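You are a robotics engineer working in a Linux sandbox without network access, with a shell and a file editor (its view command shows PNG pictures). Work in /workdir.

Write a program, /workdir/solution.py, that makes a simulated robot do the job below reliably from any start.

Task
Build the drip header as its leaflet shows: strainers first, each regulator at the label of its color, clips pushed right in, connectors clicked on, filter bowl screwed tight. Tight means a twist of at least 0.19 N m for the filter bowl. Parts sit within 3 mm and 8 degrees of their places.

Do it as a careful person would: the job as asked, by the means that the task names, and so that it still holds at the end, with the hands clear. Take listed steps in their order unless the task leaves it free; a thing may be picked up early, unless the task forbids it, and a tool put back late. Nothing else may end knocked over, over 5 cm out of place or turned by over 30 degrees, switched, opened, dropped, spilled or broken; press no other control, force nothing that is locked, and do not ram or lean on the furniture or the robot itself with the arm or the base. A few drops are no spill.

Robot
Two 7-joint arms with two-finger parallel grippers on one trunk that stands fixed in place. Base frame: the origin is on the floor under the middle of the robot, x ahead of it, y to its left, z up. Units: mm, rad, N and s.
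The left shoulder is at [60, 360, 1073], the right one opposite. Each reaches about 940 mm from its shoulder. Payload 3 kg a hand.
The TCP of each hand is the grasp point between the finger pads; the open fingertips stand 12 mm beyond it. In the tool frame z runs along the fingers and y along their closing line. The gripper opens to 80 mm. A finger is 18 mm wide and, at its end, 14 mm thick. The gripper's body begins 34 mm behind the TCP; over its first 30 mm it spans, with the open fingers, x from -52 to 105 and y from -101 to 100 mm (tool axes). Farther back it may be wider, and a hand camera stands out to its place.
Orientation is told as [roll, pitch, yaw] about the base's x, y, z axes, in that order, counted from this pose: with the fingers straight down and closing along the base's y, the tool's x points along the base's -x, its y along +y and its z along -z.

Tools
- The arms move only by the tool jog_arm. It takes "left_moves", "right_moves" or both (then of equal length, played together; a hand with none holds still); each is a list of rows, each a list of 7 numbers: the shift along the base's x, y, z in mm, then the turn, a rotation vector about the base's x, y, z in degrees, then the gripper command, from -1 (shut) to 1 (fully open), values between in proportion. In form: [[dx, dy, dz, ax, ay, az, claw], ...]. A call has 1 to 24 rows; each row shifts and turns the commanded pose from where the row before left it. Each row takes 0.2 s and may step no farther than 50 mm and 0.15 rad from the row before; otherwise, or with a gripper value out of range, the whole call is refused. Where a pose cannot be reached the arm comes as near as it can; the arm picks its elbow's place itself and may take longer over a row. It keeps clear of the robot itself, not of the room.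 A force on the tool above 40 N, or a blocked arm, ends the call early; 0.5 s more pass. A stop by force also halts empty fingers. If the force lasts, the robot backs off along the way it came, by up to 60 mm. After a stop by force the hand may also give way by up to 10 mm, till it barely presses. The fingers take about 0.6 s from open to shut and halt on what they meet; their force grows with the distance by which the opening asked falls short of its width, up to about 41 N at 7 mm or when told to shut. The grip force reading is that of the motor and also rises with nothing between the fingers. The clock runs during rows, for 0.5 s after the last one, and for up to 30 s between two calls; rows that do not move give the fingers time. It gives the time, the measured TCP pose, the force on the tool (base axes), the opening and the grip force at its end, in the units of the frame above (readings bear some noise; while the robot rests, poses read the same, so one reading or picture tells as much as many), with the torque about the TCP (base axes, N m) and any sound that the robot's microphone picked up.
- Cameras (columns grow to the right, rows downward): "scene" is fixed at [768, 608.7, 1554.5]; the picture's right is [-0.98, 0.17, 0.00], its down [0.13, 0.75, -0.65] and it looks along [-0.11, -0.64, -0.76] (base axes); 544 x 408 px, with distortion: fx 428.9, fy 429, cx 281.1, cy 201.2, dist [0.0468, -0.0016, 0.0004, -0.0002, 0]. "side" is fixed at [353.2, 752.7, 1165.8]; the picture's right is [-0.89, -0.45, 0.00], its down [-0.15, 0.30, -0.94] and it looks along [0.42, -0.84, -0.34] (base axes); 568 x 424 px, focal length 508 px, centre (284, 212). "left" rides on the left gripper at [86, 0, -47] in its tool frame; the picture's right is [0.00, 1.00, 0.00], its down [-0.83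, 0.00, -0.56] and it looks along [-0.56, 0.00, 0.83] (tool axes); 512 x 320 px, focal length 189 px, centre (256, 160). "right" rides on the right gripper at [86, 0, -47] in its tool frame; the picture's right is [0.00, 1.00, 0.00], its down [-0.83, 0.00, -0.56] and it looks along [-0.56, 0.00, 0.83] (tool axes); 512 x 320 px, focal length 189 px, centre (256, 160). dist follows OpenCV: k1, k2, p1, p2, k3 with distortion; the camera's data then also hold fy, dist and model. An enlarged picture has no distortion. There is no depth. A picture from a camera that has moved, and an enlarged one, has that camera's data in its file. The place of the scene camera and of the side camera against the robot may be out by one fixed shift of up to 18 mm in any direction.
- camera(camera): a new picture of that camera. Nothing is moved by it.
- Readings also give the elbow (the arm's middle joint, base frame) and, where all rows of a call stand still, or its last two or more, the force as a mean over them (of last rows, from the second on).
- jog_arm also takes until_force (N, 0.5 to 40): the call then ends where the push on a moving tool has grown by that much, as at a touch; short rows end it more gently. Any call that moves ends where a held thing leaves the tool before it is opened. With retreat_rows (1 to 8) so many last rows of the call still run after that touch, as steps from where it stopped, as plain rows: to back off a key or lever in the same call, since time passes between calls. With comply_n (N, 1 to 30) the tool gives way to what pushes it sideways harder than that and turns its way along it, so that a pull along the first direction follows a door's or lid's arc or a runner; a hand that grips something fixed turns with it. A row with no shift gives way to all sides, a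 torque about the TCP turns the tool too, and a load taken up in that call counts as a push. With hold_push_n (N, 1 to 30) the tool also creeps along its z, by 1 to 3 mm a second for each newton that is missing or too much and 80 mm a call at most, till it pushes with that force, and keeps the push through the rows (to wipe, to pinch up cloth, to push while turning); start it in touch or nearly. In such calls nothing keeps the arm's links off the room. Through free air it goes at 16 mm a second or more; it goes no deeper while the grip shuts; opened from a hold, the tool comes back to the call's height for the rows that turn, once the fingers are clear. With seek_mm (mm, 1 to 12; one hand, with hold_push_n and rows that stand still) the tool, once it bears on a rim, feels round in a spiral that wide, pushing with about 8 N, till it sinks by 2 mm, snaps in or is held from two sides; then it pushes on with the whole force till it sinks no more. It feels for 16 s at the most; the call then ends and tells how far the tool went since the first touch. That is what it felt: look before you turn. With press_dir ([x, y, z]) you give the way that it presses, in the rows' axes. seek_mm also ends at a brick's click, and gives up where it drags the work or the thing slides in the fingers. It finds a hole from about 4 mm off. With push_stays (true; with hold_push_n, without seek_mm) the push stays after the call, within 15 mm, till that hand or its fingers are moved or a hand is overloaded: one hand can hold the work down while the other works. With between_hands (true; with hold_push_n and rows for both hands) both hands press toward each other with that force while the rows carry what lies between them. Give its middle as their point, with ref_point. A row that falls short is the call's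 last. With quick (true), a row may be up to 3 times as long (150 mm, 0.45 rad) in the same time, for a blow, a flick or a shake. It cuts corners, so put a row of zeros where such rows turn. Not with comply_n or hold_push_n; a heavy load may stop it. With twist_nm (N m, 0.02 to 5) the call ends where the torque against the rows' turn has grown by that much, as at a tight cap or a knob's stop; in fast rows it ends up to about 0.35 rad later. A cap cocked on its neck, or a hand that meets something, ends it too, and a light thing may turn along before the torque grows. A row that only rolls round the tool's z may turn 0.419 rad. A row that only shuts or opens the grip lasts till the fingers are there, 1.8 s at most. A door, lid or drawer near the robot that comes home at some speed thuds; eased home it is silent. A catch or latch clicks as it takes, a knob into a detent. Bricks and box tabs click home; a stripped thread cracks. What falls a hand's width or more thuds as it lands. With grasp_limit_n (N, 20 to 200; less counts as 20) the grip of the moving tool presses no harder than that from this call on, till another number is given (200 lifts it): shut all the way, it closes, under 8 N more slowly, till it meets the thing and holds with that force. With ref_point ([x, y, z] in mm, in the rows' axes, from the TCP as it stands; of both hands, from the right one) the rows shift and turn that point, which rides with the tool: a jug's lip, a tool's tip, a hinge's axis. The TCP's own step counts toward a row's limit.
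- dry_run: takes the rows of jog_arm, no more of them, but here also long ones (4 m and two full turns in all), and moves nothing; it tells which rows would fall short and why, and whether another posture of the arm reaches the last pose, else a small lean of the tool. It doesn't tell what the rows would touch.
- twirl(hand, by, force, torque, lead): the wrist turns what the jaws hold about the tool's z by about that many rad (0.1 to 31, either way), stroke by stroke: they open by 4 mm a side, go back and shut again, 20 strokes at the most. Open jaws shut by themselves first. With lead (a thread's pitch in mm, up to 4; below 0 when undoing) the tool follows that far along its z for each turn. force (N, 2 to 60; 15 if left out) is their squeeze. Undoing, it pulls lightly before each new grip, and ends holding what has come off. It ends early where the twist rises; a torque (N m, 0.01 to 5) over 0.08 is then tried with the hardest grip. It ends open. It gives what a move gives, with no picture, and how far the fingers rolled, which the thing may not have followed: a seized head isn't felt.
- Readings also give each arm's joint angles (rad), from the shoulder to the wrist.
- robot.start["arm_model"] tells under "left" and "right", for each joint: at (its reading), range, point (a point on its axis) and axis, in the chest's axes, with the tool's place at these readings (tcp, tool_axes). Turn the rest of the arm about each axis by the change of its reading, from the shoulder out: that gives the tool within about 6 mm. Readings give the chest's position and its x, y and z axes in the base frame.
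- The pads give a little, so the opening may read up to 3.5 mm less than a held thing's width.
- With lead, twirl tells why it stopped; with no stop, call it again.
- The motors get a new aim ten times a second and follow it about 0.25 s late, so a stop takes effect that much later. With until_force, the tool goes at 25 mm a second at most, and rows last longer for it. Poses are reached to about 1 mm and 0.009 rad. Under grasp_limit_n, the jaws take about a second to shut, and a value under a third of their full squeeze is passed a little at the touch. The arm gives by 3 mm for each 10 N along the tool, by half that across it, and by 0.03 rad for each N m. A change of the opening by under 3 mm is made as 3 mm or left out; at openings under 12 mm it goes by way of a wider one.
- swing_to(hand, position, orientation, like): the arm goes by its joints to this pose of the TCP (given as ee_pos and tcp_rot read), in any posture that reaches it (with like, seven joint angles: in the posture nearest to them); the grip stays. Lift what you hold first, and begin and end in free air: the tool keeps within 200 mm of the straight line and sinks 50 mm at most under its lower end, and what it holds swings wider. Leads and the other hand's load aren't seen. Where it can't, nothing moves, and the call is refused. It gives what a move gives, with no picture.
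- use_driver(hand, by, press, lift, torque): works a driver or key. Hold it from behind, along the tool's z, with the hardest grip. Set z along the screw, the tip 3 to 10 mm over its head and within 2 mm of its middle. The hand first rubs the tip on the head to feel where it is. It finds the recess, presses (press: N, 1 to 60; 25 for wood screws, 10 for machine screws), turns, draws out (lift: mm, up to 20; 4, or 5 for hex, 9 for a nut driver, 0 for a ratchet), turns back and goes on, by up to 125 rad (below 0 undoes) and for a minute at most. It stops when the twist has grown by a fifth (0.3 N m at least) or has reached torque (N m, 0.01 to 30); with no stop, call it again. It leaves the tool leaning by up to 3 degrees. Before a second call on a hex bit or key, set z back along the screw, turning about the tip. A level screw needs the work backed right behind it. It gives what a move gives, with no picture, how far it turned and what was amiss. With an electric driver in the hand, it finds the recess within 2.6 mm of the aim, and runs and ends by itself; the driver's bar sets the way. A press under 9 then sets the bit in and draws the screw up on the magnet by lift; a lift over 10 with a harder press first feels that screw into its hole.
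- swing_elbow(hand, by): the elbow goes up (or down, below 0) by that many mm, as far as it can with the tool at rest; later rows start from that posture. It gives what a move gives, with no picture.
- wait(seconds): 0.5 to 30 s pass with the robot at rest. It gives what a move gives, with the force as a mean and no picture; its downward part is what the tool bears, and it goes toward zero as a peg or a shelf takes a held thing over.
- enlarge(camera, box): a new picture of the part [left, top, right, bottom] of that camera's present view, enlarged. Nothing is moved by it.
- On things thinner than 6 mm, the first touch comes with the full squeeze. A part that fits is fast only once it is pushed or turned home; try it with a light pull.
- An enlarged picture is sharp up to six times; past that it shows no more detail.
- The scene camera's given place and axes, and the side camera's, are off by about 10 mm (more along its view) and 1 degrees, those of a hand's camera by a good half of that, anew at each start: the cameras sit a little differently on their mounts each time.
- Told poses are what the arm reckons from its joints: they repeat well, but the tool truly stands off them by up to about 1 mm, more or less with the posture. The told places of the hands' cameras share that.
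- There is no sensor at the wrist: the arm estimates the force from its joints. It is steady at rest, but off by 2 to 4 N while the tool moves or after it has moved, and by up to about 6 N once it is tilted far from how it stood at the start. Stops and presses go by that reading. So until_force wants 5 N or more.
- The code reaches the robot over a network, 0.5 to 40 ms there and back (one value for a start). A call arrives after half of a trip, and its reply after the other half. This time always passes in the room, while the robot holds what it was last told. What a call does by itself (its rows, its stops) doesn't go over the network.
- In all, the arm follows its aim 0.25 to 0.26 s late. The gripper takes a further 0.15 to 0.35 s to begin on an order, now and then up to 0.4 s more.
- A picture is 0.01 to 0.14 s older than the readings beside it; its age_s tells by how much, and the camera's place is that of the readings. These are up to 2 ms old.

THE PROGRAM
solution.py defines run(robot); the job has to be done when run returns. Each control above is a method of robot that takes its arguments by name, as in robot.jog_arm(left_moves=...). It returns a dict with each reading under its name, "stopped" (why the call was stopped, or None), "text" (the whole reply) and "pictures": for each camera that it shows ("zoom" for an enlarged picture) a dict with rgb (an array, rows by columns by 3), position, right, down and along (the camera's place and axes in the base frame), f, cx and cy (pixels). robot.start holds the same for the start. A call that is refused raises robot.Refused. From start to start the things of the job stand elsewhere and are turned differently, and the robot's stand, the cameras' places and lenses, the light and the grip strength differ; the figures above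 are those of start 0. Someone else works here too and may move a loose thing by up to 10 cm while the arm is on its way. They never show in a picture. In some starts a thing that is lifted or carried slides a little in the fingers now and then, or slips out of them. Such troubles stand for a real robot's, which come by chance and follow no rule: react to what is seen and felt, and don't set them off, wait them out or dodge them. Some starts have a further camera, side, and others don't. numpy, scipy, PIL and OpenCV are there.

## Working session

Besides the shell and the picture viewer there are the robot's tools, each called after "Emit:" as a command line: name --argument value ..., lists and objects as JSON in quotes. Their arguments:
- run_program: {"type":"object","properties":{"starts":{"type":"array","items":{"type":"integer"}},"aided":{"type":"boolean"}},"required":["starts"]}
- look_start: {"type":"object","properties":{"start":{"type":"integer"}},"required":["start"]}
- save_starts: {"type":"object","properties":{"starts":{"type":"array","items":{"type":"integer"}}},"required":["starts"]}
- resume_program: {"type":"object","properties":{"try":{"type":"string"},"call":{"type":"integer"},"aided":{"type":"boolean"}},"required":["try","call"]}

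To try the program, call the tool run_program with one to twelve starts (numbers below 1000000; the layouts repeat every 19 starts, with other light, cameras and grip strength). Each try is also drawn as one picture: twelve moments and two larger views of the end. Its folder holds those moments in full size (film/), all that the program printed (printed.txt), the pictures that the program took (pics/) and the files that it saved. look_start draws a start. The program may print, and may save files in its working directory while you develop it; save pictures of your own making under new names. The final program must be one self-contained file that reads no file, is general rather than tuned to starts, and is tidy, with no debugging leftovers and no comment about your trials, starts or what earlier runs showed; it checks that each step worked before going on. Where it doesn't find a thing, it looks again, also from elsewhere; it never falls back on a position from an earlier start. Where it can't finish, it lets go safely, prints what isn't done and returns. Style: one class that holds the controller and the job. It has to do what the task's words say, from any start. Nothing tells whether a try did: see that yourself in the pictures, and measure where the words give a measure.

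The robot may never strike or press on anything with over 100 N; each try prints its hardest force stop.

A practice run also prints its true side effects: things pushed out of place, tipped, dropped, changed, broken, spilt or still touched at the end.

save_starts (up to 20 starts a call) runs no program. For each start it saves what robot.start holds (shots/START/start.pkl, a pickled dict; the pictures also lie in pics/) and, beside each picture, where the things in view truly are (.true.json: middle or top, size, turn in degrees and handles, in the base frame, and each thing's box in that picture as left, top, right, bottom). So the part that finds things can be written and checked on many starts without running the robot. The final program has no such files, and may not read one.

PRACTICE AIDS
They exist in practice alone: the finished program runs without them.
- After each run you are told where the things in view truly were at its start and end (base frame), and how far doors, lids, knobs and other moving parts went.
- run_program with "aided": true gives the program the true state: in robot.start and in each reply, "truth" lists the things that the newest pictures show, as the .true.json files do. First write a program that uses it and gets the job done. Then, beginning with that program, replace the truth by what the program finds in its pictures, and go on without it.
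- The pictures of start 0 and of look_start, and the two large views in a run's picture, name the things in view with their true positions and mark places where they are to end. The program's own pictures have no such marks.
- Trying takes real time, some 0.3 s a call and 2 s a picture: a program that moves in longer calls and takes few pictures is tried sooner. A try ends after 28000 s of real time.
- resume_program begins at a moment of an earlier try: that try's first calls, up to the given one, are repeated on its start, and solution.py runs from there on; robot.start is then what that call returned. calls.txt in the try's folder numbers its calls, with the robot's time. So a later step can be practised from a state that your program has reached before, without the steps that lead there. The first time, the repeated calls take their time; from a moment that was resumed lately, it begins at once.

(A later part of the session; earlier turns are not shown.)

Emit:
run_program --starts '[0,1,2,3,4,5,6,7,8,9]' --aided true

```text
start 0: the program ran to its end; ended at 111 s after 54 calls; force stops 0; side effects: none; picture: runs/016_start0/film.png
truly, at the start (base frame, mm): mesh strainer middle [715.0, 183.0, 769.0], turned -63.0 degrees; green flow regulator middle [877.0, -457.0, 777.0], turned -88.0 degrees; locking clip middle [592.0, 121.0, 749.0], turned -57.0 degrees; mesh strainer middle [607.0, 186.0, 769.0], turned 81.0 degrees; red flow regulator middle [723.0, -318.0, 781.0], turned -90.0 degrees; locking clip middle [599.0, 5.0, 749.0], turned -123.0 degrees; mesh strainer middle [653.0, 240.0, 769.0], turned 64.0 degrees; yellow flow regulator middle [787.0, -318.0, 781.0], turned -90.0 degrees; locking clip middle [618.0, -90.0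, 749.0], turned 16.0 degrees; mesh strainer middle [621.0, 308.0, 769.0], turned -49.0 degrees; blue flow regulator middle [723.0, -382.0, 781.0], turned -90.0 degrees; locking clip middle [615.0, -186.0, 749.0], turned 68.0 degrees; filter screen middle [725.0, 282.0, 770.0], turned -137.0 degrees; hose connector middle [707.0, -256.0, 753.0], turned 77.0 degrees; hose connector middle [634.0, -339.0, 753.0], turned 130.0 degrees; hose connector middle [613.0, -266.0, 753.0], turned 15.0 degrees
truly, at the end (base frame, mm): mesh strainer middle [715.0, 183.0, 769.0], turned -63.0 degrees; green flow regulator middle [877.0, -457.0, 777.0], turned -88.0 degrees; locking clip middle [592.0, 121.0, 749.0], turned -57.0 degrees; mesh strainer middle [607.0, 186.0, 769.0], turned 81.0 degrees; red flow regulator middle [723.0, -318.0, 781.0], turned -90.0 degrees; locking clip middle [599.0, 5.0, 749.0], turned -123.0 degrees; mesh strainer middle [653.0, 240.0, 769.0], turned 64.0 degrees; yellow flow regulator middle [787.0, -318.0, 781.0], turned -90.0 degrees; locking clip middle [618.0, -90.0, 749.0], turned 16.0 degrees; mesh strainer middle [621.0, 308.0, 769.0], turned -49.0 degrees; blue flow regulator middle [723.0, -382.0, 781.0], turned -90.0 degrees; locking clip middle [615.0, -186.0, 749.0], turned 68.0 degrees; filter screen middle [725.0, 282.0, 770.0], turned -137.0 degrees; hose connector middle [707.0, -256.0, 753.0], turned 77.0 degrees; hose connector middle [634.0, -339.0, 753.0], turned 130.0 degrees; hose connector middle [613.0, -266.0, 753.0], turned 15.0 degrees

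start 1: the program ran to its end; ended at 94 s after 48 calls; force stops 0; side effects: none; picture: runs/016_start1/film.png
truly, at the start (base frame, mm): mesh strainer middle [624.0, 98.0, 769.0], turned 1.0 degrees; green flow regulator middle [694.0, -417.0, 777.0], turned 55.0 degrees; locking clip middle [686.0, 130.0, 749.0], turned 125.0 degrees; mesh strainer middle [704.0, 239.0, 769.0], turned -93.0 degrees; red flow regulator middle [773.0, -268.0, 781.0], turned -90.0 degrees; locking clip middle [692.0, 14.0, 749.0], turned 155.0 degrees; mesh strainer middle [722.0, 291.0, 769.0], turned 138.0 degrees; yellow flow regulator middle [903.0, -243.0, 777.0], turned 121.0 degrees; locking clip middle [686.0, -95.0, 749.0], turned -75.0 degrees; mesh strainer middle [677.0, 372.0, 769.0], turned 46.0 degrees; blue flow regulator middle [773.0, -332.0, 781.0], turned -90.0 degrees; locking clip middle [749.0, -120.0, 749.0], turned 9.0 degrees; filter screen middle [651.0, 231.0, 770.0], turned -72.0 degrees; hose connector middle [646.0, -170.0, 753.0], turned -40.0 degrees; hose connector middle [649.0, -239.0, 753.0], turned 160.0 degrees; hose connector middle [703.0, -218.0, 762.0], turned -90.0 degrees
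truly, at the end (base frame, mm): mesh strainer middle [624.0, 98.0, 769.0], turned 1.0 degrees; green flow regulator middle [694.0, -417.0, 777.0], turned 55.0 degrees; locking clip middle [686.0, 130.0, 749.0], turned 125.0 degrees; mesh strainer middle [704.0, 239.0, 769.0], turned -93.0 degrees; red flow regulator middle [773.0, -268.0, 781.0], turned -90.0 degrees; locking clip middle [692.0, 14.0, 749.0], turned 155.0 degrees; mesh strainer middle [722.0, 291.0, 769.0], turned 138.0 degrees; yellow flow regulator middle [903.0, -243.0, 777.0], turned 121.0 degrees; locking clip middle [686.0, -95.0, 749.0], turned -75.0 degrees; mesh strainer middle [677.0, 372.0, 769.0], turned 46.0 degrees; blue flow regulator middle [773.0, -332.0, 781.0], turned -90.0 degrees; locking clip middle [749.0, -120.0, 749.0], turned 9.0 degrees; filter screen middle [651.0, 231.0, 770.0], turned -72.0 degrees; hose connector middle [646.0, -170.0, 753.0], turned -40.0 degrees; hose connector middle [649.0, -239.0, 753.0], turned 160.0 degrees; hose connector middle [703.0, -218.0, 762.0], turned -90.0 degrees
no view left -55 50
no view right -55 50

start 2: the program ran to its end; ended at 109 s after 54 calls; force stops 0; side effects: none; picture: runs/016_start2/film.png
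truly, at the start (base frame, mm): mesh strainer middle [661.0, 253.0, 769.0], turned 113.0 degrees; green flow regulator middle [881.0, -188.0, 777.0], turned 70.0 degrees; locking clip middle [669.0, 175.0, 749.0], turned -45.0 degrees; mesh strainer middle [573.0, 259.0, 769.0], turned -92.0 degrees; red flow regulator middle [716.0, -111.0, 777.0], turned 164.0 degrees; locking clip middle [571.0, 199.0, 749.0], turned -6.0 degrees; mesh strainer middle [670.0, 430.0, 769.0], turned -8.0 degrees; yellow flow regulator middle [787.0, -168.0, 781.0], turned -90.0 degrees; locking clip middle [648.0, 64.0, 749.0], turned -96.0 degrees; mesh strainer middle [645.0, 552.0, 769.0], turned 107.0 degrees; blue flow regulator middle [833.0, -281.0, 777.0], turned 171.0 degrees; locking clip middle [636.0, -9.0, 749.0], turned 77.0 degrees; filter screen middle [584.0, 371.0, 770.0], turned -116.0 degrees; hose connector middle [645.0, -92.0, 753.0], turned -120.0 degrees; hose connector middle [604.0, -170.0, 753.0], turned 157.0 degrees; hose connector middle [661.0, -238.0, 753.0], turned 16.0 degrees
truly, at the end (base frame, mm): mesh strainer middle [661.0, 253.0, 769.0], turned 113.0 degrees; green flow regulator middle [881.0, -188.0, 777.0], turned 70.0 degrees; locking clip middle [669.0, 175.0, 749.0], turned -45.0 degrees; mesh strainer middle [573.0, 259.0, 769.0], turned -92.0 degrees; red flow regulator middle [716.0, -111.0, 777.0], turned 164.0 degrees; locking clip middle [571.0, 199.0, 749.0], turned -6.0 degrees; mesh strainer middle [670.0, 430.0, 769.0], turned -8.0 degrees; yellow flow regulator middle [787.0, -168.0, 781.0], turned -90.0 degrees; locking clip middle [648.0, 64.0, 749.0], turned -96.0 degrees; mesh strainer middle [645.0, 552.0,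 769.0], turned 107.0 degrees; blue flow regulator middle [833.0, -281.0, 777.0], turned 171.0 degrees; locking clip middle [636.0, -9.0, 749.0], turned 77.0 degrees; filter screen middle [584.0, 371.0, 770.0], turned -116.0 degrees; hose connector middle [645.0, -92.0, 753.0], turned -120.0 degrees; hose connector middle [604.0, -170.0, 753.0], turned 157.0 degrees; hose connector middle [661.0, -238.0, 753.0], turned 16.0 degrees

start 3: the program ran to its end; ended at 110 s after 54 calls; force stops 0; side effects: none; picture: runs/016_start3/film.png
truly, at the start (base frame, mm): mesh strainer middle [559.0, -2.0, 769.0], turned 85.0 degrees; green flow regulator middle [830.0, -415.0, 777.0], turned 43.0 degrees; locking clip middle [642.0, 52.0, 749.0], turned 106.0 degrees; mesh strainer middle [612.0, 115.0, 769.0], turned -74.0 degrees; red flow regulator middle [723.0, -368.0, 781.0], turned -90.0 degrees; locking clip middle [614.0, -72.0, 749.0], turned 16.0 degrees; mesh strainer middle [661.0, 130.0, 769.0], turned 36.0 degrees; yellow flow regulator middle [786.0, -326.0, 777.0], turned 54.0 degrees; locking clip middle [643.0, -144.0, 749.0], turned -79.0 degrees; mesh strainer middle [689.0, 214.0, 769.0], turned -107.0 degrees; blue flow regulator middle [723.0, -432.0, 781.0], turned -90.0 degrees; locking clip middle [595.0, -198.0, 749.0], turned -104.0 degrees; filter screen middle [679.0, -50.0, 770.0], turned -3.0 degrees; hose connector middle [681.0, -253.0, 753.0], turned 7.0 degrees; hose connector middle [648.0, -343.0, 753.0], turned 107.0 degrees; hose connector middle [581.0, -370.0, 753.0], turned -131.0 degrees
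truly, at the end (base frame, mm): mesh strainer middle [559.0, -2.0, 769.0], turned 85.0 degrees; green flow regulator middle [830.0, -415.0, 777.0], turned 43.0 degrees; locking clip middle [642.0, 52.0, 749.0], turned 106.0 degrees; mesh strainer middle [612.0, 115.0, 769.0], turned -74.0 degrees; red flow regulator middle [723.0, -368.0, 781.0], turned -90.0 degrees; locking clip middle [614.0, -72.0, 749.0], turned 16.0 degrees; mesh strainer middle [661.0, 130.0, 769.0], turned 36.0 degrees; yellow flow regulator middle [786.0, -326.0, 777.0], turned 54.0 degrees; locking clip middle [643.0, -144.0, 749.0], turned -79.0 degrees; mesh strainer middle [689.0, 214.0, 769.0], turned -107.0 degrees; blue flow regulator middle [723.0, -432.0, 781.0], turned -90.0 degrees; locking clip middle [595.0, -198.0, 749.0], turned -104.0 degrees; filter screen middle [679.0, -50.0, 770.0], turned -3.0 degrees; hose connector middle [681.0, -253.0, 753.0], turned 7.0 degrees; hose connector middle [648.0, -343.0, 753.0], turned 107.0 degrees; hose connector middle [581.0, -370.0, 753.0], turned -131.0 degrees

start 4: the program ran to its end; ended at 110 s after 54 calls; force stops 0; side effects: none; picture: runs/016_start4/film.png
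truly, at the start (base frame, mm): mesh strainer middle [692.0, 186.0, 769.0], turned -60.0 degrees; green flow regulator middle [802.0, -534.0, 777.0], turned -48.0 degrees; locking clip middle [659.0, 39.0, 749.0], turned 134.0 degrees; mesh strainer middle [659.0, 105.0, 769.0], turned 164.0 degrees; red flow regulator middle [705.0, -322.0, 777.0], turned 153.0 degrees; locking clip middle [592.0, -51.0, 749.0], turned 169.0 degrees; mesh strainer middle [574.0, 115.0, 769.0], turned -70.0 degrees; yellow flow regulator middle [763.0, -326.0, 777.0], turned 111.0 degrees; locking clip middle [662.0, -112.0, 749.0], turned -16.0 degrees; mesh strainer middle [650.0, 268.0, 769.0], turned -118.0 degrees; blue flow regulator middle [601.0, -526.0, 777.0], turned 104.0 degrees; locking clip middle [669.0, -199.0, 749.0], turned -6.0 degrees; filter screen middle [804.0, 308.0, 770.0], turned 122.0 degrees; hose connector middle [589.0, -217.0, 753.0], turned 96.0 degrees; hose connector middle [625.0, -291.0, 753.0], turned -21.0 degrees; hose connector middle [603.0, -435.0, 753.0], turned -178.0 degrees
truly, at the end (base frame, mm): mesh strainer middle [692.0, 186.0, 769.0], turned -60.0 degrees; green flow regulator middle [802.0, -534.0, 777.0], turned -48.0 degrees; locking clip middle [659.0, 39.0, 749.0], turned 134.0 degrees; mesh strainer middle [659.0, 105.0, 769.0], turned 164.0 degrees; red flow regulator middle [705.0, -322.0, 777.0], turned 153.0 degrees; locking clip middle [592.0, -51.0, 749.0], turned 169.0 degrees; mesh strainer middle [574.0, 115.0, 769.0], turned -70.0 degrees; yellow flow regulator middle [763.0, -326.0, 777.0], turned 111.0 degrees; locking clip middle [662.0, -112.0, 749.0], turned -16.0 degrees; mesh strainer middle [650.0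, 268.0, 769.0], turned -118.0 degrees; blue flow regulator middle [601.0, -526.0, 777.0], turned 104.0 degrees; locking clip middle [669.0, -199.0, 749.0], turned -6.0 degrees; filter screen middle [804.0, 308.0, 770.0], turned 122.0 degrees; hose connector middle [589.0, -217.0, 753.0], turned 96.0 degrees; hose connector middle [625.0, -291.0, 753.0], turned -21.0 degrees; hose connector middle [603.0, -435.0, 753.0], turned -178.0 degrees

start 5: the program ran to its end; ended at 99 s after 50 calls; force stops 0; side effects: none; picture: runs/016_start5/film.png
truly, at the start (base frame, mm): mesh strainer middle [618.0, 148.0, 769.0], turned -48.0 degrees; green flow regulator middle [877.0, -350.0, 777.0], turned 45.0 degrees; locking clip middle [683.0, 108.0, 749.0], turned 50.0 degrees; mesh strainer middle [630.0, 190.0, 769.0], turned 167.0 degrees; red flow regulator middle [723.0, -268.0, 781.0], turned -90.0 degrees; locking clip middle [655.0, 43.0, 749.0], turned 75.0 degrees; mesh strainer middle [739.0, 317.0, 769.0], turned 166.0 degrees; yellow flow regulator middle [787.0, -268.0, 781.0], turned -90.0 degrees; locking clip middle [608.0, -42.0, 749.0], turned 140.0 degrees; mesh strainer middle [715.0, 265.0, 769.0], turned 94.0 degrees; blue flow regulator middle [723.0, -332.0, 781.0], turned -90.0 degrees; locking clip middle [571.0, -169.0, 749.0], turned 165.0 degrees; filter screen middle [730.0, 416.0, 770.0], turned 21.0 degrees; hose connector middle [641.0, -120.0, 753.0], turned 127.0 degrees; hose connector middle [636.0, -220.0, 753.0], turned 0.0 degrees; hose connector middle [585.0, -284.0, 753.0], turned -141.0 degrees
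truly, at the end (base frame, mm): mesh strainer middle [618.0, 148.0, 769.0], turned -48.0 degrees; green flow regulator middle [877.0, -350.0, 777.0], turned 45.0 degrees; locking clip middle [683.0, 108.0, 749.0], turned 50.0 degrees; mesh strainer middle [630.0, 190.0, 769.0], turned 167.0 degrees; red flow regulator middle [723.0, -268.0, 781.0], turned -90.0 degrees; locking clip middle [655.0, 43.0, 749.0], turned 75.0 degrees; mesh strainer middle [739.0, 317.0, 769.0], turned 166.0 degrees; yellow flow regulator middle [787.0, -268.0, 781.0], turned -90.0 degrees; locking clip middle [608.0, -42.0, 749.0], turned 140.0 degrees; mesh strainer middle [715.0, 265.0, 769.0], turned 94.0 degrees; blue flow regulator middle [723.0, -332.0, 781.0], turned -90.0 degrees; locking clip middle [571.0, -169.0, 749.0], turned 165.0 degrees; filter screen middle [730.0, 416.0, 770.0], turned 21.0 degrees; hose connector middle [641.0, -120.0, 753.0], turned 127.0 degrees; hose connector middle [636.0, -220.0, 753.0], turned 0.0 degrees; hose connector middle [585.0, -284.0, 753.0], turned -141.0 degrees
no view left -55 50

start 6: the program ran to its end; ended at 110 s after 54 calls; force stops 0; side effects: none; picture: runs/016_start6/film.png
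truly, at the start (base frame, mm): mesh strainer middle [608.0, 152.0, 769.0], turned -108.0 degrees; green flow regulator middle [871.0, -425.0, 777.0], turned -10.0 degrees; locking clip middle [659.0, 80.0, 749.0], turned -110.0 degrees; mesh strainer middle [675.0, 201.0, 769.0], turned -93.0 degrees; red flow regulator middle [735.0, -263.0, 767.0], turned 144.0 degrees; locking clip middle [645.0, 12.0, 749.0], turned -149.0 degrees; mesh strainer middle [751.0, 182.0, 769.0], turned 159.0 degrees; yellow flow regulator middle [825.0, -340.0, 777.0], turned -47.0 degrees; locking clip middle [682.0, -77.0, 749.0], turned 170.0 degrees; mesh strainer middle [613.0, 246.0, 769.0], turned 148.0 degrees; blue flow regulator middle [769.0, -483.0, 754.0], turned -176.0 degrees; locking clip middle [617.0, -147.0, 749.0], turned -93.0 degrees; filter screen middle [930.0, 279.0, 770.0], turned -176.0 degrees; hose connector middle [585.0, -248.0, 753.0], turned 63.0 degrees; hose connector middle [681.0, -286.0, 753.0], turned 22.0 degrees; hose connector middle [640.0, -383.0, 753.0], turned -82.0 degrees
truly, at the end (base frame, mm): mesh strainer middle [608.0, 152.0, 769.0], turned -108.0 degrees; green flow regulator middle [871.0, -425.0, 777.0], turned -10.0 degrees; locking clip middle [659.0, 80.0, 749.0], turned -110.0 degrees; mesh strainer middle [675.0, 201.0, 769.0], turned -93.0 degrees; red flow regulator middle [735.0, -263.0, 767.0], turned 144.0 degrees; locking clip middle [645.0, 12.0, 749.0], turned -149.0 degrees; mesh strainer middle [751.0, 182.0, 769.0], turned 159.0 degrees; yellow flow regulator middle [825.0, -340.0, 777.0], turned -47.0 degrees; locking clip middle [682.0, -77.0, 749.0], turned 170.0 degrees; mesh strainer middle [613.0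, 246.0, 769.0], turned 148.0 degrees; blue flow regulator middle [769.0, -483.0, 754.0], turned -176.0 degrees; locking clip middle [617.0, -147.0, 749.0], turned -93.0 degrees; filter screen middle [930.0, 279.0, 770.0], turned -176.0 degrees; hose connector middle [585.0, -248.0, 753.0], turned 63.0 degrees; hose connector middle [681.0, -286.0, 753.0], turned 22.0 degrees; hose connector middle [640.0, -383.0, 753.0], turned -82.0 degrees

start 7: the program ran to its end; ended at 109 s after 54 calls; force stops 0; side effects: none; picture: runs/016_start7/film.png
truly, at the start (base frame, mm): mesh strainer middle [577.0, 65.0, 769.0], turned 155.0 degrees; green flow regulator middle [814.0, -459.0, 777.0], turned -102.0 degrees; locking clip middle [643.0, 77.0, 749.0], turned -134.0 degrees; mesh strainer middle [751.0, 236.0, 769.0], turned -88.0 degrees; red flow regulator middle [723.0, -318.0, 781.0], turned -90.0 degrees; locking clip middle [616.0, -11.0, 749.0], turned -98.0 degrees; mesh strainer middle [613.0, 172.0, 769.0], turned -89.0 degrees; yellow flow regulator middle [864.0, -251.0, 754.0], turned -21.0 degrees; locking clip middle [588.0, -73.0, 749.0], turned 2.0 degrees; mesh strainer middle [702.0, 260.0, 769.0], turned 139.0 degrees; blue flow regulator middle [748.0, -477.0, 754.0], turned -2.0 degrees; locking clip middle [587.0, -165.0, 749.0], turned 35.0 degrees; filter screen middle [831.0, 331.0, 770.0], turned -171.0 degrees; hose connector middle [671.0, -156.0, 753.0], turned -56.0 degrees; hose connector middle [640.0, -291.0, 753.0], turned -3.0 degrees; hose connector middle [583.0, -258.0, 753.0], turned 179.0 degrees
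truly, at the end (base frame, mm): mesh strainer middle [577.0, 65.0, 769.0], turned 155.0 degrees; green flow regulator middle [814.0, -459.0, 777.0], turned -102.0 degrees; locking clip middle [643.0, 77.0, 749.0], turned -134.0 degrees; mesh strainer middle [751.0, 236.0, 769.0], turned -88.0 degrees; red flow regulator middle [723.0, -318.0, 781.0], turned -90.0 degrees; locking clip middle [616.0, -11.0, 749.0], turned -98.0 degrees; mesh strainer middle [613.0, 172.0, 769.0], turned -89.0 degrees; yellow flow regulator middle [864.0, -251.0, 754.0], turned -21.0 degrees; locking clip middle [588.0, -73.0, 749.0], turned 2.0 degrees; mesh strainer middle [702.0, 260.0, 769.0], turned 139.0 degrees; blue flow regulator middle [748.0, -477.0, 754.0], turned -2.0 degrees; locking clip middle [587.0, -165.0, 749.0], turned 35.0 degrees; filter screen middle [831.0, 331.0, 770.0], turned -171.0 degrees; hose connector middle [671.0, -156.0, 753.0], turned -56.0 degrees; hose connector middle [640.0, -291.0, 753.0], turned -3.0 degrees; hose connector middle [583.0, -258.0, 753.0], turned 179.0 degrees

start 8: the program ran to its end; ended at 94 s after 48 calls; force stops 0; side effects: none; picture: runs/016_start8/film.png
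truly, at the start (base frame, mm): mesh strainer middle [632.0, 220.0, 769.0], turned -131.0 degrees; green flow regulator middle [925.0, -331.0, 777.0], turned -29.0 degrees; locking clip middle [706.0, 192.0, 749.0], turned -168.0 degrees; mesh strainer middle [677.0, 329.0, 769.0], turned -1.0 degrees; red flow regulator middle [773.0, -218.0, 781.0], turned -90.0 degrees; locking clip middle [646.0, 123.0, 749.0], turned -179.0 degrees; mesh strainer middle [739.0, 297.0, 769.0], turned -161.0 degrees; yellow flow regulator middle [837.0, -218.0, 781.0], turned -90.0 degrees; locking clip middle [699.0, 1.0, 749.0], turned 134.0 degrees; mesh strainer middle [742.0, 436.0, 769.0], turned -47.0 degrees; blue flow regulator middle [773.0, -282.0, 781.0], turned -90.0 degrees; locking clip middle [658.0, -107.0, 749.0], turned 65.0 degrees; filter screen middle [655.0, 387.0, 770.0], turned -102.0 degrees; hose connector middle [684.0, -162.0, 753.0], turned -93.0 degrees; hose connector middle [689.0, -223.0, 753.0], turned -162.0 degrees; hose connector middle [656.0, -300.0, 753.0], turned -34.0 degrees
truly, at the end (base frame, mm): mesh strainer middle [632.0, 220.0, 769.0], turned -131.0 degrees; green flow regulator middle [925.0, -331.0, 777.0], turned -29.0 degrees; locking clip middle [706.0, 192.0, 749.0], turned -168.0 degrees; mesh strainer middle [677.0, 329.0, 769.0], turned -1.0 degrees; red flow regulator middle [773.0, -218.0, 781.0], turned -90.0 degrees; locking clip middle [646.0, 123.0, 749.0], turned -179.0 degrees; mesh strainer middle [739.0, 297.0, 769.0], turned -161.0 degrees; yellow flow regulator middle [837.0, -218.0, 781.0], turned -90.0 degrees; locking clip middle [699.0, 1.0, 749.0], turned 134.0 degrees; mesh strainer middle [742.0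, 436.0, 769.0], turned -47.0 degrees; blue flow regulator middle [773.0, -282.0, 781.0], turned -90.0 degrees; locking clip middle [658.0, -107.0, 749.0], turned 65.0 degrees; filter screen middle [655.0, 387.0, 770.0], turned -102.0 degrees; hose connector middle [684.0, -162.0, 753.0], turned -93.0 degrees; hose connector middle [689.0, -223.0, 753.0], turned -162.0 degrees; hose connector middle [656.0, -300.0, 753.0], turned -34.0 degrees
no view left -55 50
no view right -55 50

start 9: the program ran to its end; ended at 98 s after 50 calls; force stops 0; side effects: none; picture: runs/016_start9/film.png
truly, at the start (base frame, mm): mesh strainer middle [602.0, 183.0, 769.0], turned -132.0 degrees; green flow regulator middle [838.0, -361.0, 777.0], turned -139.0 degrees; locking clip middle [663.0, 72.0, 749.0], turned 48.0 degrees; mesh strainer middle [606.0, 238.0, 769.0], turned -101.0 degrees; red flow regulator middle [723.0, -268.0, 781.0], turned -90.0 degrees; locking clip middle [573.0, 30.0, 749.0], turned -132.0 degrees; mesh strainer middle [684.0, 288.0, 769.0], turned -173.0 degrees; yellow flow regulator middle [757.0, -224.0, 777.0], turned 177.0 degrees; locking clip middle [595.0, -37.0, 749.0], turned -70.0 degrees; mesh strainer middle [581.0, 362.0, 769.0], turned 95.0 degrees; blue flow regulator middle [723.0, -332.0, 781.0], turned -90.0 degrees; locking clip middle [579.0, -174.0, 749.0], turned 44.0 degrees; filter screen middle [889.0, 360.0, 770.0], turned 53.0 degrees; hose connector middle [681.0, -97.0, 753.0], turned -36.0 degrees; hose connector middle [631.0, -244.0, 753.0], turned -177.0 degrees; hose connector middle [657.0, -353.0, 753.0], turned 80.0 degrees
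truly, at the end (base frame, mm): mesh strainer middle [602.0, 183.0, 769.0], turned -132.0 degrees; green flow regulator middle [838.0, -361.0, 777.0], turned -139.0 degrees; locking clip middle [663.0, 72.0, 749.0], turned 48.0 degrees; mesh strainer middle [606.0, 238.0, 769.0], turned -101.0 degrees; red flow regulator middle [723.0, -268.0, 781.0], turned -90.0 degrees; locking clip middle [573.0, 30.0, 749.0], turned -132.0 degrees; mesh strainer middle [684.0, 288.0, 769.0], turned -173.0 degrees; yellow flow regulator middle [757.0, -224.0, 777.0], turned 177.0 degrees; locking clip middle [595.0, -37.0, 749.0], turned -70.0 degrees; mesh strainer middle [581.0, 362.0, 769.0], turned 95.0 degrees; blue flow regulator middle [723.0, -332.0, 781.0], turned -90.0 degrees; locking clip middle [579.0, -174.0, 749.0], turned 44.0 degrees; filter screen middle [889.0, 360.0, 770.0], turned 53.0 degrees; hose connector middle [681.0, -97.0, 753.0], turned -36.0 degrees; hose connector middle [631.0, -244.0, 753.0], turned -177.0 degrees; hose connector middle [657.0, -353.0, 753.0], turned 80.0 degrees
no view left -55 50
```

Emit:
run_program --starts '[10,11,12,13,14,15,16,17,18]' --aided true

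```text
start 10: the program ran to its end; ended at 100 s after 50 calls; force stops 0; side effects: none; picture: runs/017_start10/film.png
truly, at the start (base frame, mm): mesh strainer middle [671.0, 54.0, 769.0], turned 41.0 degrees; green flow regulator middle [874.0, -347.0, 777.0], turned -27.0 degrees; locking clip middle [604.0, 111.0, 749.0], turned -35.0 degrees; mesh strainer middle [621.0, 182.0, 769.0], turned -95.0 degrees; red flow regulator middle [691.0, -271.0, 777.0], turned -19.0 degrees; locking clip middle [601.0, 40.0, 749.0], turned -81.0 degrees; mesh strainer middle [703.0, 339.0, 769.0], turned -75.0 degrees; yellow flow regulator middle [763.0, -226.0, 777.0], turned 57.0 degrees; locking clip middle [644.0, -40.0, 749.0], turned 68.0 degrees; mesh strainer middle [726.0, 432.0, 769.0], turned 128.0 degrees; blue flow regulator middle [723.0, -332.0, 781.0], turned -90.0 degrees; locking clip middle [650.0, -114.0, 749.0], turned -100.0 degrees; filter screen middle [666.0, 154.0, 770.0], turned 16.0 degrees; hose connector middle [620.0, -170.0, 753.0], turned 11.0 degrees; hose connector middle [558.0, -258.0, 753.0], turned 80.0 degrees; hose connector middle [657.0, -346.0, 762.0], turned -60.0 degrees
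truly, at the end (base frame, mm): mesh strainer middle [671.0, 54.0, 769.0], turned 41.0 degrees; green flow regulator middle [874.0, -347.0, 777.0], turned -27.0 degrees; locking clip middle [604.0, 111.0, 749.0], turned -35.0 degrees; mesh strainer middle [621.0, 182.0, 769.0], turned -95.0 degrees; red flow regulator middle [691.0, -271.0, 777.0], turned -19.0 degrees; locking clip middle [601.0, 40.0, 749.0], turned -81.0 degrees; mesh strainer middle [703.0, 339.0, 769.0], turned -75.0 degrees; yellow flow regulator middle [763.0, -226.0, 777.0], turned 57.0 degrees; locking clip middle [644.0, -40.0, 749.0], turned 68.0 degrees; mesh strainer middle [726.0, 432.0, 769.0], turned 128.0 degrees; blue flow regulator middle [723.0, -332.0, 781.0], turned -90.0 degrees; locking clip middle [650.0, -114.0, 749.0], turned -100.0 degrees; filter screen middle [666.0, 154.0, 770.0], turned 16.0 degrees; hose connector middle [620.0, -170.0, 753.0], turned 11.0 degrees; hose connector middle [558.0, -258.0, 753.0], turned 80.0 degrees; hose connector middle [657.0, -346.0, 762.0], turned -60.0 degrees
no view left -55 50

start 11: the program ran to its end; ended at 94 s after 48 calls; force stops 0; side effects: none; picture: runs/017_start11/film.png
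truly, at the start (base frame, mm): mesh strainer middle [640.0, 7.0, 769.0], turned 75.0 degrees; green flow regulator middle [874.0, -320.0, 777.0], turned -34.0 degrees; locking clip middle [697.0, 135.0, 749.0], turned 171.0 degrees; mesh strainer middle [722.0, 218.0, 769.0], turned -118.0 degrees; red flow regulator middle [773.0, -268.0, 781.0], turned -90.0 degrees; locking clip middle [711.0, 74.0, 749.0], turned -96.0 degrees; mesh strainer middle [722.0, 342.0, 769.0], turned 162.0 degrees; yellow flow regulator middle [837.0, -210.0, 777.0], turned -148.0 degrees; locking clip middle [717.0, -7.0, 749.0], turned 7.0 degrees; mesh strainer middle [672.0, 251.0, 769.0], turned 5.0 degrees; blue flow regulator middle [848.0, -421.0, 777.0], turned -176.0 degrees; locking clip middle [691.0, -165.0, 749.0], turned -96.0 degrees; filter screen middle [626.0, 241.0, 770.0], turned 88.0 degrees; hose connector middle [604.0, -136.0, 753.0], turned -114.0 degrees; hose connector middle [713.0, -242.0, 762.0], turned -92.0 degrees; hose connector middle [629.0, -236.0, 753.0], turned 14.0 degrees
truly, at the end (base frame, mm): mesh strainer middle [640.0, 7.0, 769.0], turned 75.0 degrees; green flow regulator middle [874.0, -320.0, 777.0], turned -34.0 degrees; locking clip middle [697.0, 135.0, 749.0], turned 171.0 degrees; mesh strainer middle [722.0, 218.0, 769.0], turned -118.0 degrees; red flow regulator middle [773.0, -268.0, 781.0], turned -90.0 degrees; locking clip middle [711.0, 74.0, 749.0], turned -96.0 degrees; mesh strainer middle [722.0, 342.0, 769.0], turned 162.0 degrees; yellow flow regulator middle [837.0, -210.0, 777.0], turned -148.0 degrees; locking clip middle [717.0, -7.0, 749.0], turned 7.0 degrees; mesh strainer middle [672.0, 251.0, 769.0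], turned 5.0 degrees; blue flow regulator middle [848.0, -421.0, 777.0], turned -176.0 degrees; locking clip middle [691.0, -165.0, 749.0], turned -96.0 degrees; filter screen middle [626.0, 241.0, 770.0], turned 88.0 degrees; hose connector middle [604.0, -136.0, 753.0], turned -114.0 degrees; hose connector middle [713.0, -242.0, 762.0], turned -92.0 degrees; hose connector middle [629.0, -236.0, 753.0], turned 14.0 degrees
no view left -55 50
no view right -55 50

start 12: the program ran to its end; ended at 98 s after 48 calls; force stops 0; side effects: none; picture: runs/017_start12/film.png
truly, at the start (base frame, mm): mesh strainer middle [630.0, 278.0, 769.0], turned -111.0 degrees; green flow regulator middle [872.0, -181.0, 777.0], turned -103.0 degrees; locking clip middle [673.0, 250.0, 749.0], turned 175.0 degrees; mesh strainer middle [735.0, 280.0, 769.0], turned -89.0 degrees; red flow regulator middle [773.0, -118.0, 781.0], turned -90.0 degrees; locking clip middle [700.0, 167.0, 749.0], turned -99.0 degrees; mesh strainer middle [827.0, 470.0, 769.0], turned -77.0 degrees; yellow flow regulator middle [773.0, -72.0, 754.0], turned -108.0 degrees; locking clip middle [706.0, 115.0, 749.0], turned 89.0 degrees; mesh strainer middle [634.0, 411.0, 769.0], turned 50.0 degrees; blue flow regulator middle [799.0, -322.0, 777.0], turned 150.0 degrees; locking clip middle [719.0, 43.0, 749.0], turned 6.0 degrees; filter screen middle [716.0, 345.0, 770.0], turned -178.0 degrees; hose connector middle [647.0, 66.0, 753.0], turned -78.0 degrees; hose connector middle [722.0, -55.0, 753.0], turned 173.0 degrees; hose connector middle [673.0, -134.0, 753.0], turned 90.0 degrees
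truly, at the end (base frame, mm): mesh strainer middle [630.0, 278.0, 769.0], turned -111.0 degrees; green flow regulator middle [872.0, -181.0, 777.0], turned -103.0 degrees; locking clip middle [673.0, 250.0, 749.0], turned 175.0 degrees; mesh strainer middle [735.0, 280.0, 769.0], turned -89.0 degrees; red flow regulator middle [773.0, -118.0, 781.0], turned -90.0 degrees; locking clip middle [700.0, 167.0, 749.0], turned -99.0 degrees; mesh strainer middle [827.0, 470.0, 769.0], turned -77.0 degrees; yellow flow regulator middle [773.0, -72.0, 754.0], turned -108.0 degrees; locking clip middle [706.0, 115.0, 749.0], turned 89.0 degrees; mesh strainer middle [634.0, 411.0, 769.0], turned 50.0 degrees; blue flow regulator middle [799.0, -322.0, 777.0], turned 150.0 degrees; locking clip middle [719.0, 43.0, 749.0], turned 6.0 degrees; filter screen middle [716.0, 345.0, 770.0], turned -178.0 degrees; hose connector middle [647.0, 66.0, 753.0], turned -78.0 degrees; hose connector middle [722.0, -55.0, 753.0], turned 173.0 degrees; hose connector middle [673.0, -134.0, 753.0], turned 90.0 degrees
no view right 30 10
no view right -55 50

start 13: the program ran to its end; ended at 110 s after 54 calls; force stops 0; side effects: none; picture: runs/017_start13/film.png
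truly, at the start (base frame, mm): mesh strainer middle [578.0, 133.0, 769.0], turned -64.0 degrees; green flow regulator middle [845.0, -456.0, 777.0], turned 134.0 degrees; locking clip middle [655.0, 55.0, 749.0], turned -34.0 degrees; mesh strainer middle [632.0, 155.0, 769.0], turned 136.0 degrees; red flow regulator middle [723.0, -318.0, 781.0], turned -90.0 degrees; locking clip middle [640.0, -19.0, 749.0], turned -110.0 degrees; mesh strainer middle [582.0, 194.0, 769.0], turned -128.0 degrees; yellow flow regulator middle [819.0, -379.0, 777.0], turned -103.0 degrees; locking clip middle [559.0, -69.0, 749.0], turned -28.0 degrees; mesh strainer middle [679.0, 372.0, 769.0], turned 67.0 degrees; blue flow regulator middle [785.0, -496.0, 777.0], turned -10.0 degrees; locking clip middle [652.0, -172.0, 749.0], turned -57.0 degrees; filter screen middle [695.0, 229.0, 770.0], turned -127.0 degrees; hose connector middle [642.0, -287.0, 753.0], turned 54.0 degrees; hose connector middle [638.0, -352.0, 753.0], turned 6.0 degrees; hose connector middle [587.0, -485.0, 753.0], turned -18.0 degrees
truly, at the end (base frame, mm): mesh strainer middle [578.0, 133.0, 769.0], turned -64.0 degrees; green flow regulator middle [845.0, -456.0, 777.0], turned 134.0 degrees; locking clip middle [655.0, 55.0, 749.0], turned -34.0 degrees; mesh strainer middle [632.0, 155.0, 769.0], turned 136.0 degrees; red flow regulator middle [723.0, -318.0, 781.0], turned -90.0 degrees; locking clip middle [640.0, -19.0, 749.0], turned -110.0 degrees; mesh strainer middle [582.0, 194.0, 769.0], turned -128.0 degrees; yellow flow regulator middle [819.0, -379.0, 777.0], turned -103.0 degrees; locking clip middle [559.0, -69.0, 749.0], turned -28.0 degrees; mesh strainer middle [679.0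, 372.0, 769.0], turned 67.0 degrees; blue flow regulator middle [785.0, -496.0, 777.0], turned -10.0 degrees; locking clip middle [652.0, -172.0, 749.0], turned -57.0 degrees; filter screen middle [695.0, 229.0, 770.0], turned -127.0 degrees; hose connector middle [642.0, -287.0, 753.0], turned 54.0 degrees; hose connector middle [638.0, -352.0, 753.0], turned 6.0 degrees; hose connector middle [587.0, -485.0, 753.0], turned -18.0 degrees

start 14: the program ran to its end; ended at 95 s after 48 calls; force stops 0; side effects: none; picture: runs/017_start14/film.png
truly, at the start (base frame, mm): mesh strainer middle [748.0, 128.0, 769.0], turned -1.0 degrees; green flow regulator middle [887.0, -332.0, 781.0], turned -90.0 degrees; locking clip middle [757.0, 194.0, 749.0], turned -11.0 degrees; mesh strainer middle [712.0, 249.0, 769.0], turned 168.0 degrees; red flow regulator middle [823.0, -268.0, 781.0], turned -90.0 degrees; locking clip middle [706.0, 26.0, 749.0], turned 74.0 degrees; mesh strainer middle [766.0, 314.0, 769.0], turned -111.0 degrees; yellow flow regulator middle [935.0, -230.0, 754.0], turned 180.0 degrees; locking clip middle [756.0, -33.0, 749.0], turned -84.0 degrees; mesh strainer middle [689.0, 403.0, 769.0], turned -69.0 degrees; blue flow regulator middle [839.0, -423.0, 777.0], turned 179.0 degrees; locking clip middle [682.0, -149.0, 749.0], turned -158.0 degrees; filter screen middle [677.0, 126.0, 770.0], turned -84.0 degrees; hose connector middle [779.0, -190.0, 753.0], turned -176.0 degrees; hose connector middle [705.0, -223.0, 753.0], turned -81.0 degrees; hose connector middle [716.0, -325.0, 753.0], turned 160.0 degrees
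truly, at the end (base frame, mm): mesh strainer middle [748.0, 128.0, 769.0], turned -1.0 degrees; green flow regulator middle [887.0, -332.0, 781.0], turned -90.0 degrees; locking clip middle [757.0, 194.0, 749.0], turned -11.0 degrees; mesh strainer middle [712.0, 249.0, 769.0], turned 168.0 degrees; red flow regulator middle [823.0, -268.0, 781.0], turned -90.0 degrees; locking clip middle [706.0, 26.0, 749.0], turned 74.0 degrees; mesh strainer middle [766.0, 314.0, 769.0], turned -111.0 degrees; yellow flow regulator middle [935.0, -230.0, 754.0], turned 180.0 degrees; locking clip middle [756.0, -33.0, 749.0], turned -84.0 degrees; mesh strainer middle [689.0, 403.0, 769.0], turned -69.0 degrees; blue flow regulator middle [839.0, -423.0, 777.0], turned 179.0 degrees; locking clip middle [682.0, -149.0, 749.0], turned -158.0 degrees; filter screen middle [677.0, 126.0, 770.0], turned -84.0 degrees; hose connector middle [779.0, -190.0, 753.0], turned -176.0 degrees; hose connector middle [705.0, -223.0, 753.0], turned -81.0 degrees; hose connector middle [716.0, -325.0, 753.0], turned 160.0 degrees
no view left -55 50
no view right -55 50

start 15: the program ran to its end; ended at 101 s after 50 calls; force stops 0; side effects: none; picture: runs/017_start15/film.png
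truly, at the start (base frame, mm): mesh strainer middle [723.0, 210.0, 769.0], turned 14.0 degrees; green flow regulator middle [935.0, -224.0, 777.0], turned -35.0 degrees; locking clip middle [623.0, 234.0, 749.0], turned 10.0 degrees; mesh strainer middle [746.0, 340.0, 769.0], turned -27.0 degrees; red flow regulator middle [758.0, -113.0, 777.0], turned 36.0 degrees; locking clip middle [659.0, 157.0, 749.0], turned -78.0 degrees; mesh strainer middle [666.0, 373.0, 769.0], turned -60.0 degrees; yellow flow regulator middle [940.0, -172.0, 777.0], turned 175.0 degrees; locking clip middle [700.0, 89.0, 749.0], turned 133.0 degrees; mesh strainer middle [638.0, 528.0, 769.0], turned 104.0 degrees; blue flow regulator middle [754.0, -301.0, 761.0], turned 5.0 degrees; locking clip middle [710.0, 0.0, 749.0], turned -93.0 degrees; filter screen middle [679.0, 214.0, 770.0], turned 179.0 degrees; hose connector middle [733.0, -44.0, 753.0], turned -116.0 degrees; hose connector middle [657.0, -106.0, 753.0], turned 47.0 degrees; hose connector middle [638.0, -203.0, 753.0], turned -152.0 degrees
truly, at the end (base frame, mm): mesh strainer middle [723.0, 210.0, 769.0], turned 14.0 degrees; green flow regulator middle [935.0, -224.0, 777.0], turned -35.0 degrees; locking clip middle [623.0, 234.0, 749.0], turned 10.0 degrees; mesh strainer middle [746.0, 340.0, 769.0], turned -27.0 degrees; red flow regulator middle [758.0, -113.0, 777.0], turned 36.0 degrees; locking clip middle [659.0, 157.0, 749.0], turned -78.0 degrees; mesh strainer middle [666.0, 373.0, 769.0], turned -60.0 degrees; yellow flow regulator middle [940.0, -172.0, 777.0], turned 175.0 degrees; locking clip middle [700.0, 89.0, 749.0], turned 133.0 degrees; mesh strainer middle [638.0, 528.0, 769.0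], turned 104.0 degrees; blue flow regulator middle [754.0, -301.0, 761.0], turned 5.0 degrees; locking clip middle [710.0, 0.0, 749.0], turned -93.0 degrees; filter screen middle [679.0, 214.0, 770.0], turned 179.0 degrees; hose connector middle [733.0, -44.0, 753.0], turned -116.0 degrees; hose connector middle [657.0, -106.0, 753.0], turned 47.0 degrees; hose connector middle [638.0, -203.0, 753.0], turned -152.0 degrees
no view right -55 50

start 16: the program ran to its end; ended at 99 s after 50 calls; force stops 0; side effects: none; picture: runs/017_start16/film.png
truly, at the start (base frame, mm): mesh strainer middle [641.0, 159.0, 769.0], turned 35.0 degrees; green flow regulator middle [820.0, -331.0, 777.0], turned -20.0 degrees; locking clip middle [592.0, 64.0, 749.0], turned -94.0 degrees; mesh strainer middle [645.0, 264.0, 769.0], turned 2.0 degrees; red flow regulator middle [649.0, -229.0, 754.0], turned -108.0 degrees; locking clip middle [676.0, 68.0, 749.0], turned -159.0 degrees; mesh strainer middle [753.0, 316.0, 769.0], turned 165.0 degrees; yellow flow regulator middle [787.0, -268.0, 781.0], turned -90.0 degrees; locking clip middle [646.0, -37.0, 749.0], turned -94.0 degrees; mesh strainer middle [626.0, 335.0, 769.0], turned 150.0 degrees; blue flow regulator middle [662.0, -411.0, 777.0], turned 114.0 degrees; locking clip middle [660.0, -101.0, 749.0], turned -47.0 degrees; filter screen middle [702.0, 355.0, 770.0], turned 10.0 degrees; hose connector middle [646.0, -172.0, 753.0], turned 169.0 degrees; hose connector middle [581.0, -223.0, 753.0], turned -70.0 degrees; hose connector middle [634.0, -288.0, 753.0], turned -74.0 degrees
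truly, at the end (base frame, mm): mesh strainer middle [641.0, 159.0, 769.0], turned 35.0 degrees; green flow regulator middle [820.0, -331.0, 777.0], turned -20.0 degrees; locking clip middle [592.0, 64.0, 749.0], turned -94.0 degrees; mesh strainer middle [645.0, 264.0, 769.0], turned 2.0 degrees; red flow regulator middle [649.0, -229.0, 754.0], turned -108.0 degrees; locking clip middle [676.0, 68.0, 749.0], turned -159.0 degrees; mesh strainer middle [753.0, 316.0, 769.0], turned 165.0 degrees; yellow flow regulator middle [787.0, -268.0, 781.0], turned -90.0 degrees; locking clip middle [646.0, -37.0, 749.0], turned -94.0 degrees; mesh strainer middle [626.0, 335.0, 769.0], turned 150.0 degrees; blue flow regulator middle [662.0, -411.0, 777.0], turned 114.0 degrees; locking clip middle [660.0, -101.0, 749.0], turned -47.0 degrees; filter screen middle [702.0, 355.0, 770.0], turned 10.0 degrees; hose connector middle [646.0, -172.0, 753.0], turned 169.0 degrees; hose connector middle [581.0, -223.0, 753.0], turned -70.0 degrees; hose connector middle [634.0, -288.0, 753.0], turned -74.0 degrees
no view left -55 50

start 17: the program ran to its end; ended at 109 s after 54 calls; force stops 0; side effects: none; picture: runs/017_start17/film.png
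truly, at the start (base frame, mm): mesh strainer middle [670.0, 187.0, 769.0], turned -92.0 degrees; green flow regulator middle [897.0, -260.0, 777.0], turned -61.0 degrees; locking clip middle [636.0, 239.0, 749.0], turned 96.0 degrees; mesh strainer middle [617.0, 387.0, 769.0], turned 143.0 degrees; red flow regulator middle [723.0, -168.0, 781.0], turned -90.0 degrees; locking clip middle [608.0, 170.0, 749.0], turned -40.0 degrees; mesh strainer middle [720.0, 361.0, 769.0], turned 119.0 degrees; yellow flow regulator middle [918.0, -186.0, 777.0], turned -80.0 degrees; locking clip middle [661.0, 96.0, 749.0], turned -46.0 degrees; mesh strainer middle [674.0, 426.0, 769.0], turned 26.0 degrees; blue flow regulator middle [654.0, -307.0, 777.0], turned -67.0 degrees; locking clip middle [605.0, 32.0, 749.0], turned 77.0 degrees; filter screen middle [593.0, 327.0, 770.0], turned -21.0 degrees; hose connector middle [611.0, -32.0, 753.0], turned 50.0 degrees; hose connector middle [687.0, -106.0, 762.0], turned -69.0 degrees; hose connector middle [611.0, -189.0, 753.0], turned 172.0 degrees
truly, at the end (base frame, mm): mesh strainer middle [670.0, 187.0, 769.0], turned -92.0 degrees; green flow regulator middle [897.0, -260.0, 777.0], turned -61.0 degrees; locking clip middle [636.0, 239.0, 749.0], turned 96.0 degrees; mesh strainer middle [617.0, 387.0, 769.0], turned 143.0 degrees; red flow regulator middle [723.0, -168.0, 781.0], turned -90.0 degrees; locking clip middle [608.0, 170.0, 749.0], turned -40.0 degrees; mesh strainer middle [720.0, 361.0, 769.0], turned 119.0 degrees; yellow flow regulator middle [918.0, -186.0, 777.0], turned -80.0 degrees; locking clip middle [661.0, 96.0, 749.0], turned -46.0 degrees; mesh strainer middle [674.0, 426.0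, 769.0], turned 26.0 degrees; blue flow regulator middle [654.0, -307.0, 777.0], turned -67.0 degrees; locking clip middle [605.0, 32.0, 749.0], turned 77.0 degrees; filter screen middle [593.0, 327.0, 770.0], turned -21.0 degrees; hose connector middle [611.0, -32.0, 753.0], turned 50.0 degrees; hose connector middle [687.0, -106.0, 762.0], turned -69.0 degrees; hose connector middle [611.0, -189.0, 753.0], turned 172.0 degrees

start 18: the program ran to its end; ended at 111 s after 54 calls; force stops 0; side effects: none; picture: runs/017_start18/film.png
truly, at the start (base frame, mm): mesh strainer middle [618.0, 127.0, 769.0], turned 78.0 degrees; green flow regulator middle [899.0, -380.0, 777.0], turned -123.0 degrees; locking clip middle [631.0, 58.0, 749.0], turned 71.0 degrees; mesh strainer middle [667.0, 114.0, 769.0], turned 20.0 degrees; red flow regulator middle [723.0, -368.0, 781.0], turned -90.0 degrees; locking clip middle [661.0, -39.0, 749.0], turned -68.0 degrees; mesh strainer middle [684.0, 171.0, 769.0], turned 158.0 degrees; yellow flow regulator middle [802.0, -315.0, 777.0], turned -167.0 degrees; locking clip middle [623.0, -122.0, 749.0], turned -135.0 degrees; mesh strainer middle [644.0, 285.0, 769.0], turned -133.0 degrees; blue flow regulator middle [723.0, -432.0, 781.0], turned -90.0 degrees; locking clip middle [637.0, -196.0, 749.0], turned 81.0 degrees; filter screen middle [633.0, 197.0, 770.0], turned -44.0 degrees; hose connector middle [666.0, -305.0, 753.0], turned -140.0 degrees; hose connector middle [593.0, -366.0, 753.0], turned -30.0 degrees; hose connector middle [662.0, -472.0, 753.0], turned 95.0 degrees
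truly, at the end (base frame, mm): mesh strainer middle [618.0, 127.0, 769.0], turned 78.0 degrees; green flow regulator middle [899.0, -380.0, 777.0], turned -123.0 degrees; locking clip middle [631.0, 58.0, 749.0], turned 71.0 degrees; mesh strainer middle [667.0, 114.0, 769.0], turned 20.0 degrees; red flow regulator middle [723.0, -368.0, 781.0], turned -90.0 degrees; locking clip middle [661.0, -39.0, 749.0], turned -68.0 degrees; mesh strainer middle [684.0, 171.0, 769.0], turned 158.0 degrees; yellow flow regulator middle [802.0, -315.0, 777.0], turned -167.0 degrees; locking clip middle [623.0, -122.0, 749.0], turned -135.0 degrees; mesh strainer middle [644.0, 285.0, 769.0], turned -133.0 degrees; blue flow regulator middle [723.0, -432.0, 781.0], turned -90.0 degrees; locking clip middle [637.0, -196.0, 749.0], turned 81.0 degrees; filter screen middle [633.0, 197.0, 770.0], turned -44.0 degrees; hose connector middle [666.0, -305.0, 753.0], turned -140.0 degrees; hose connector middle [593.0, -366.0, 753.0], turned -30.0 degrees; hose connector middle [662.0, -472.0, 753.0], turned 95.0 degrees
```

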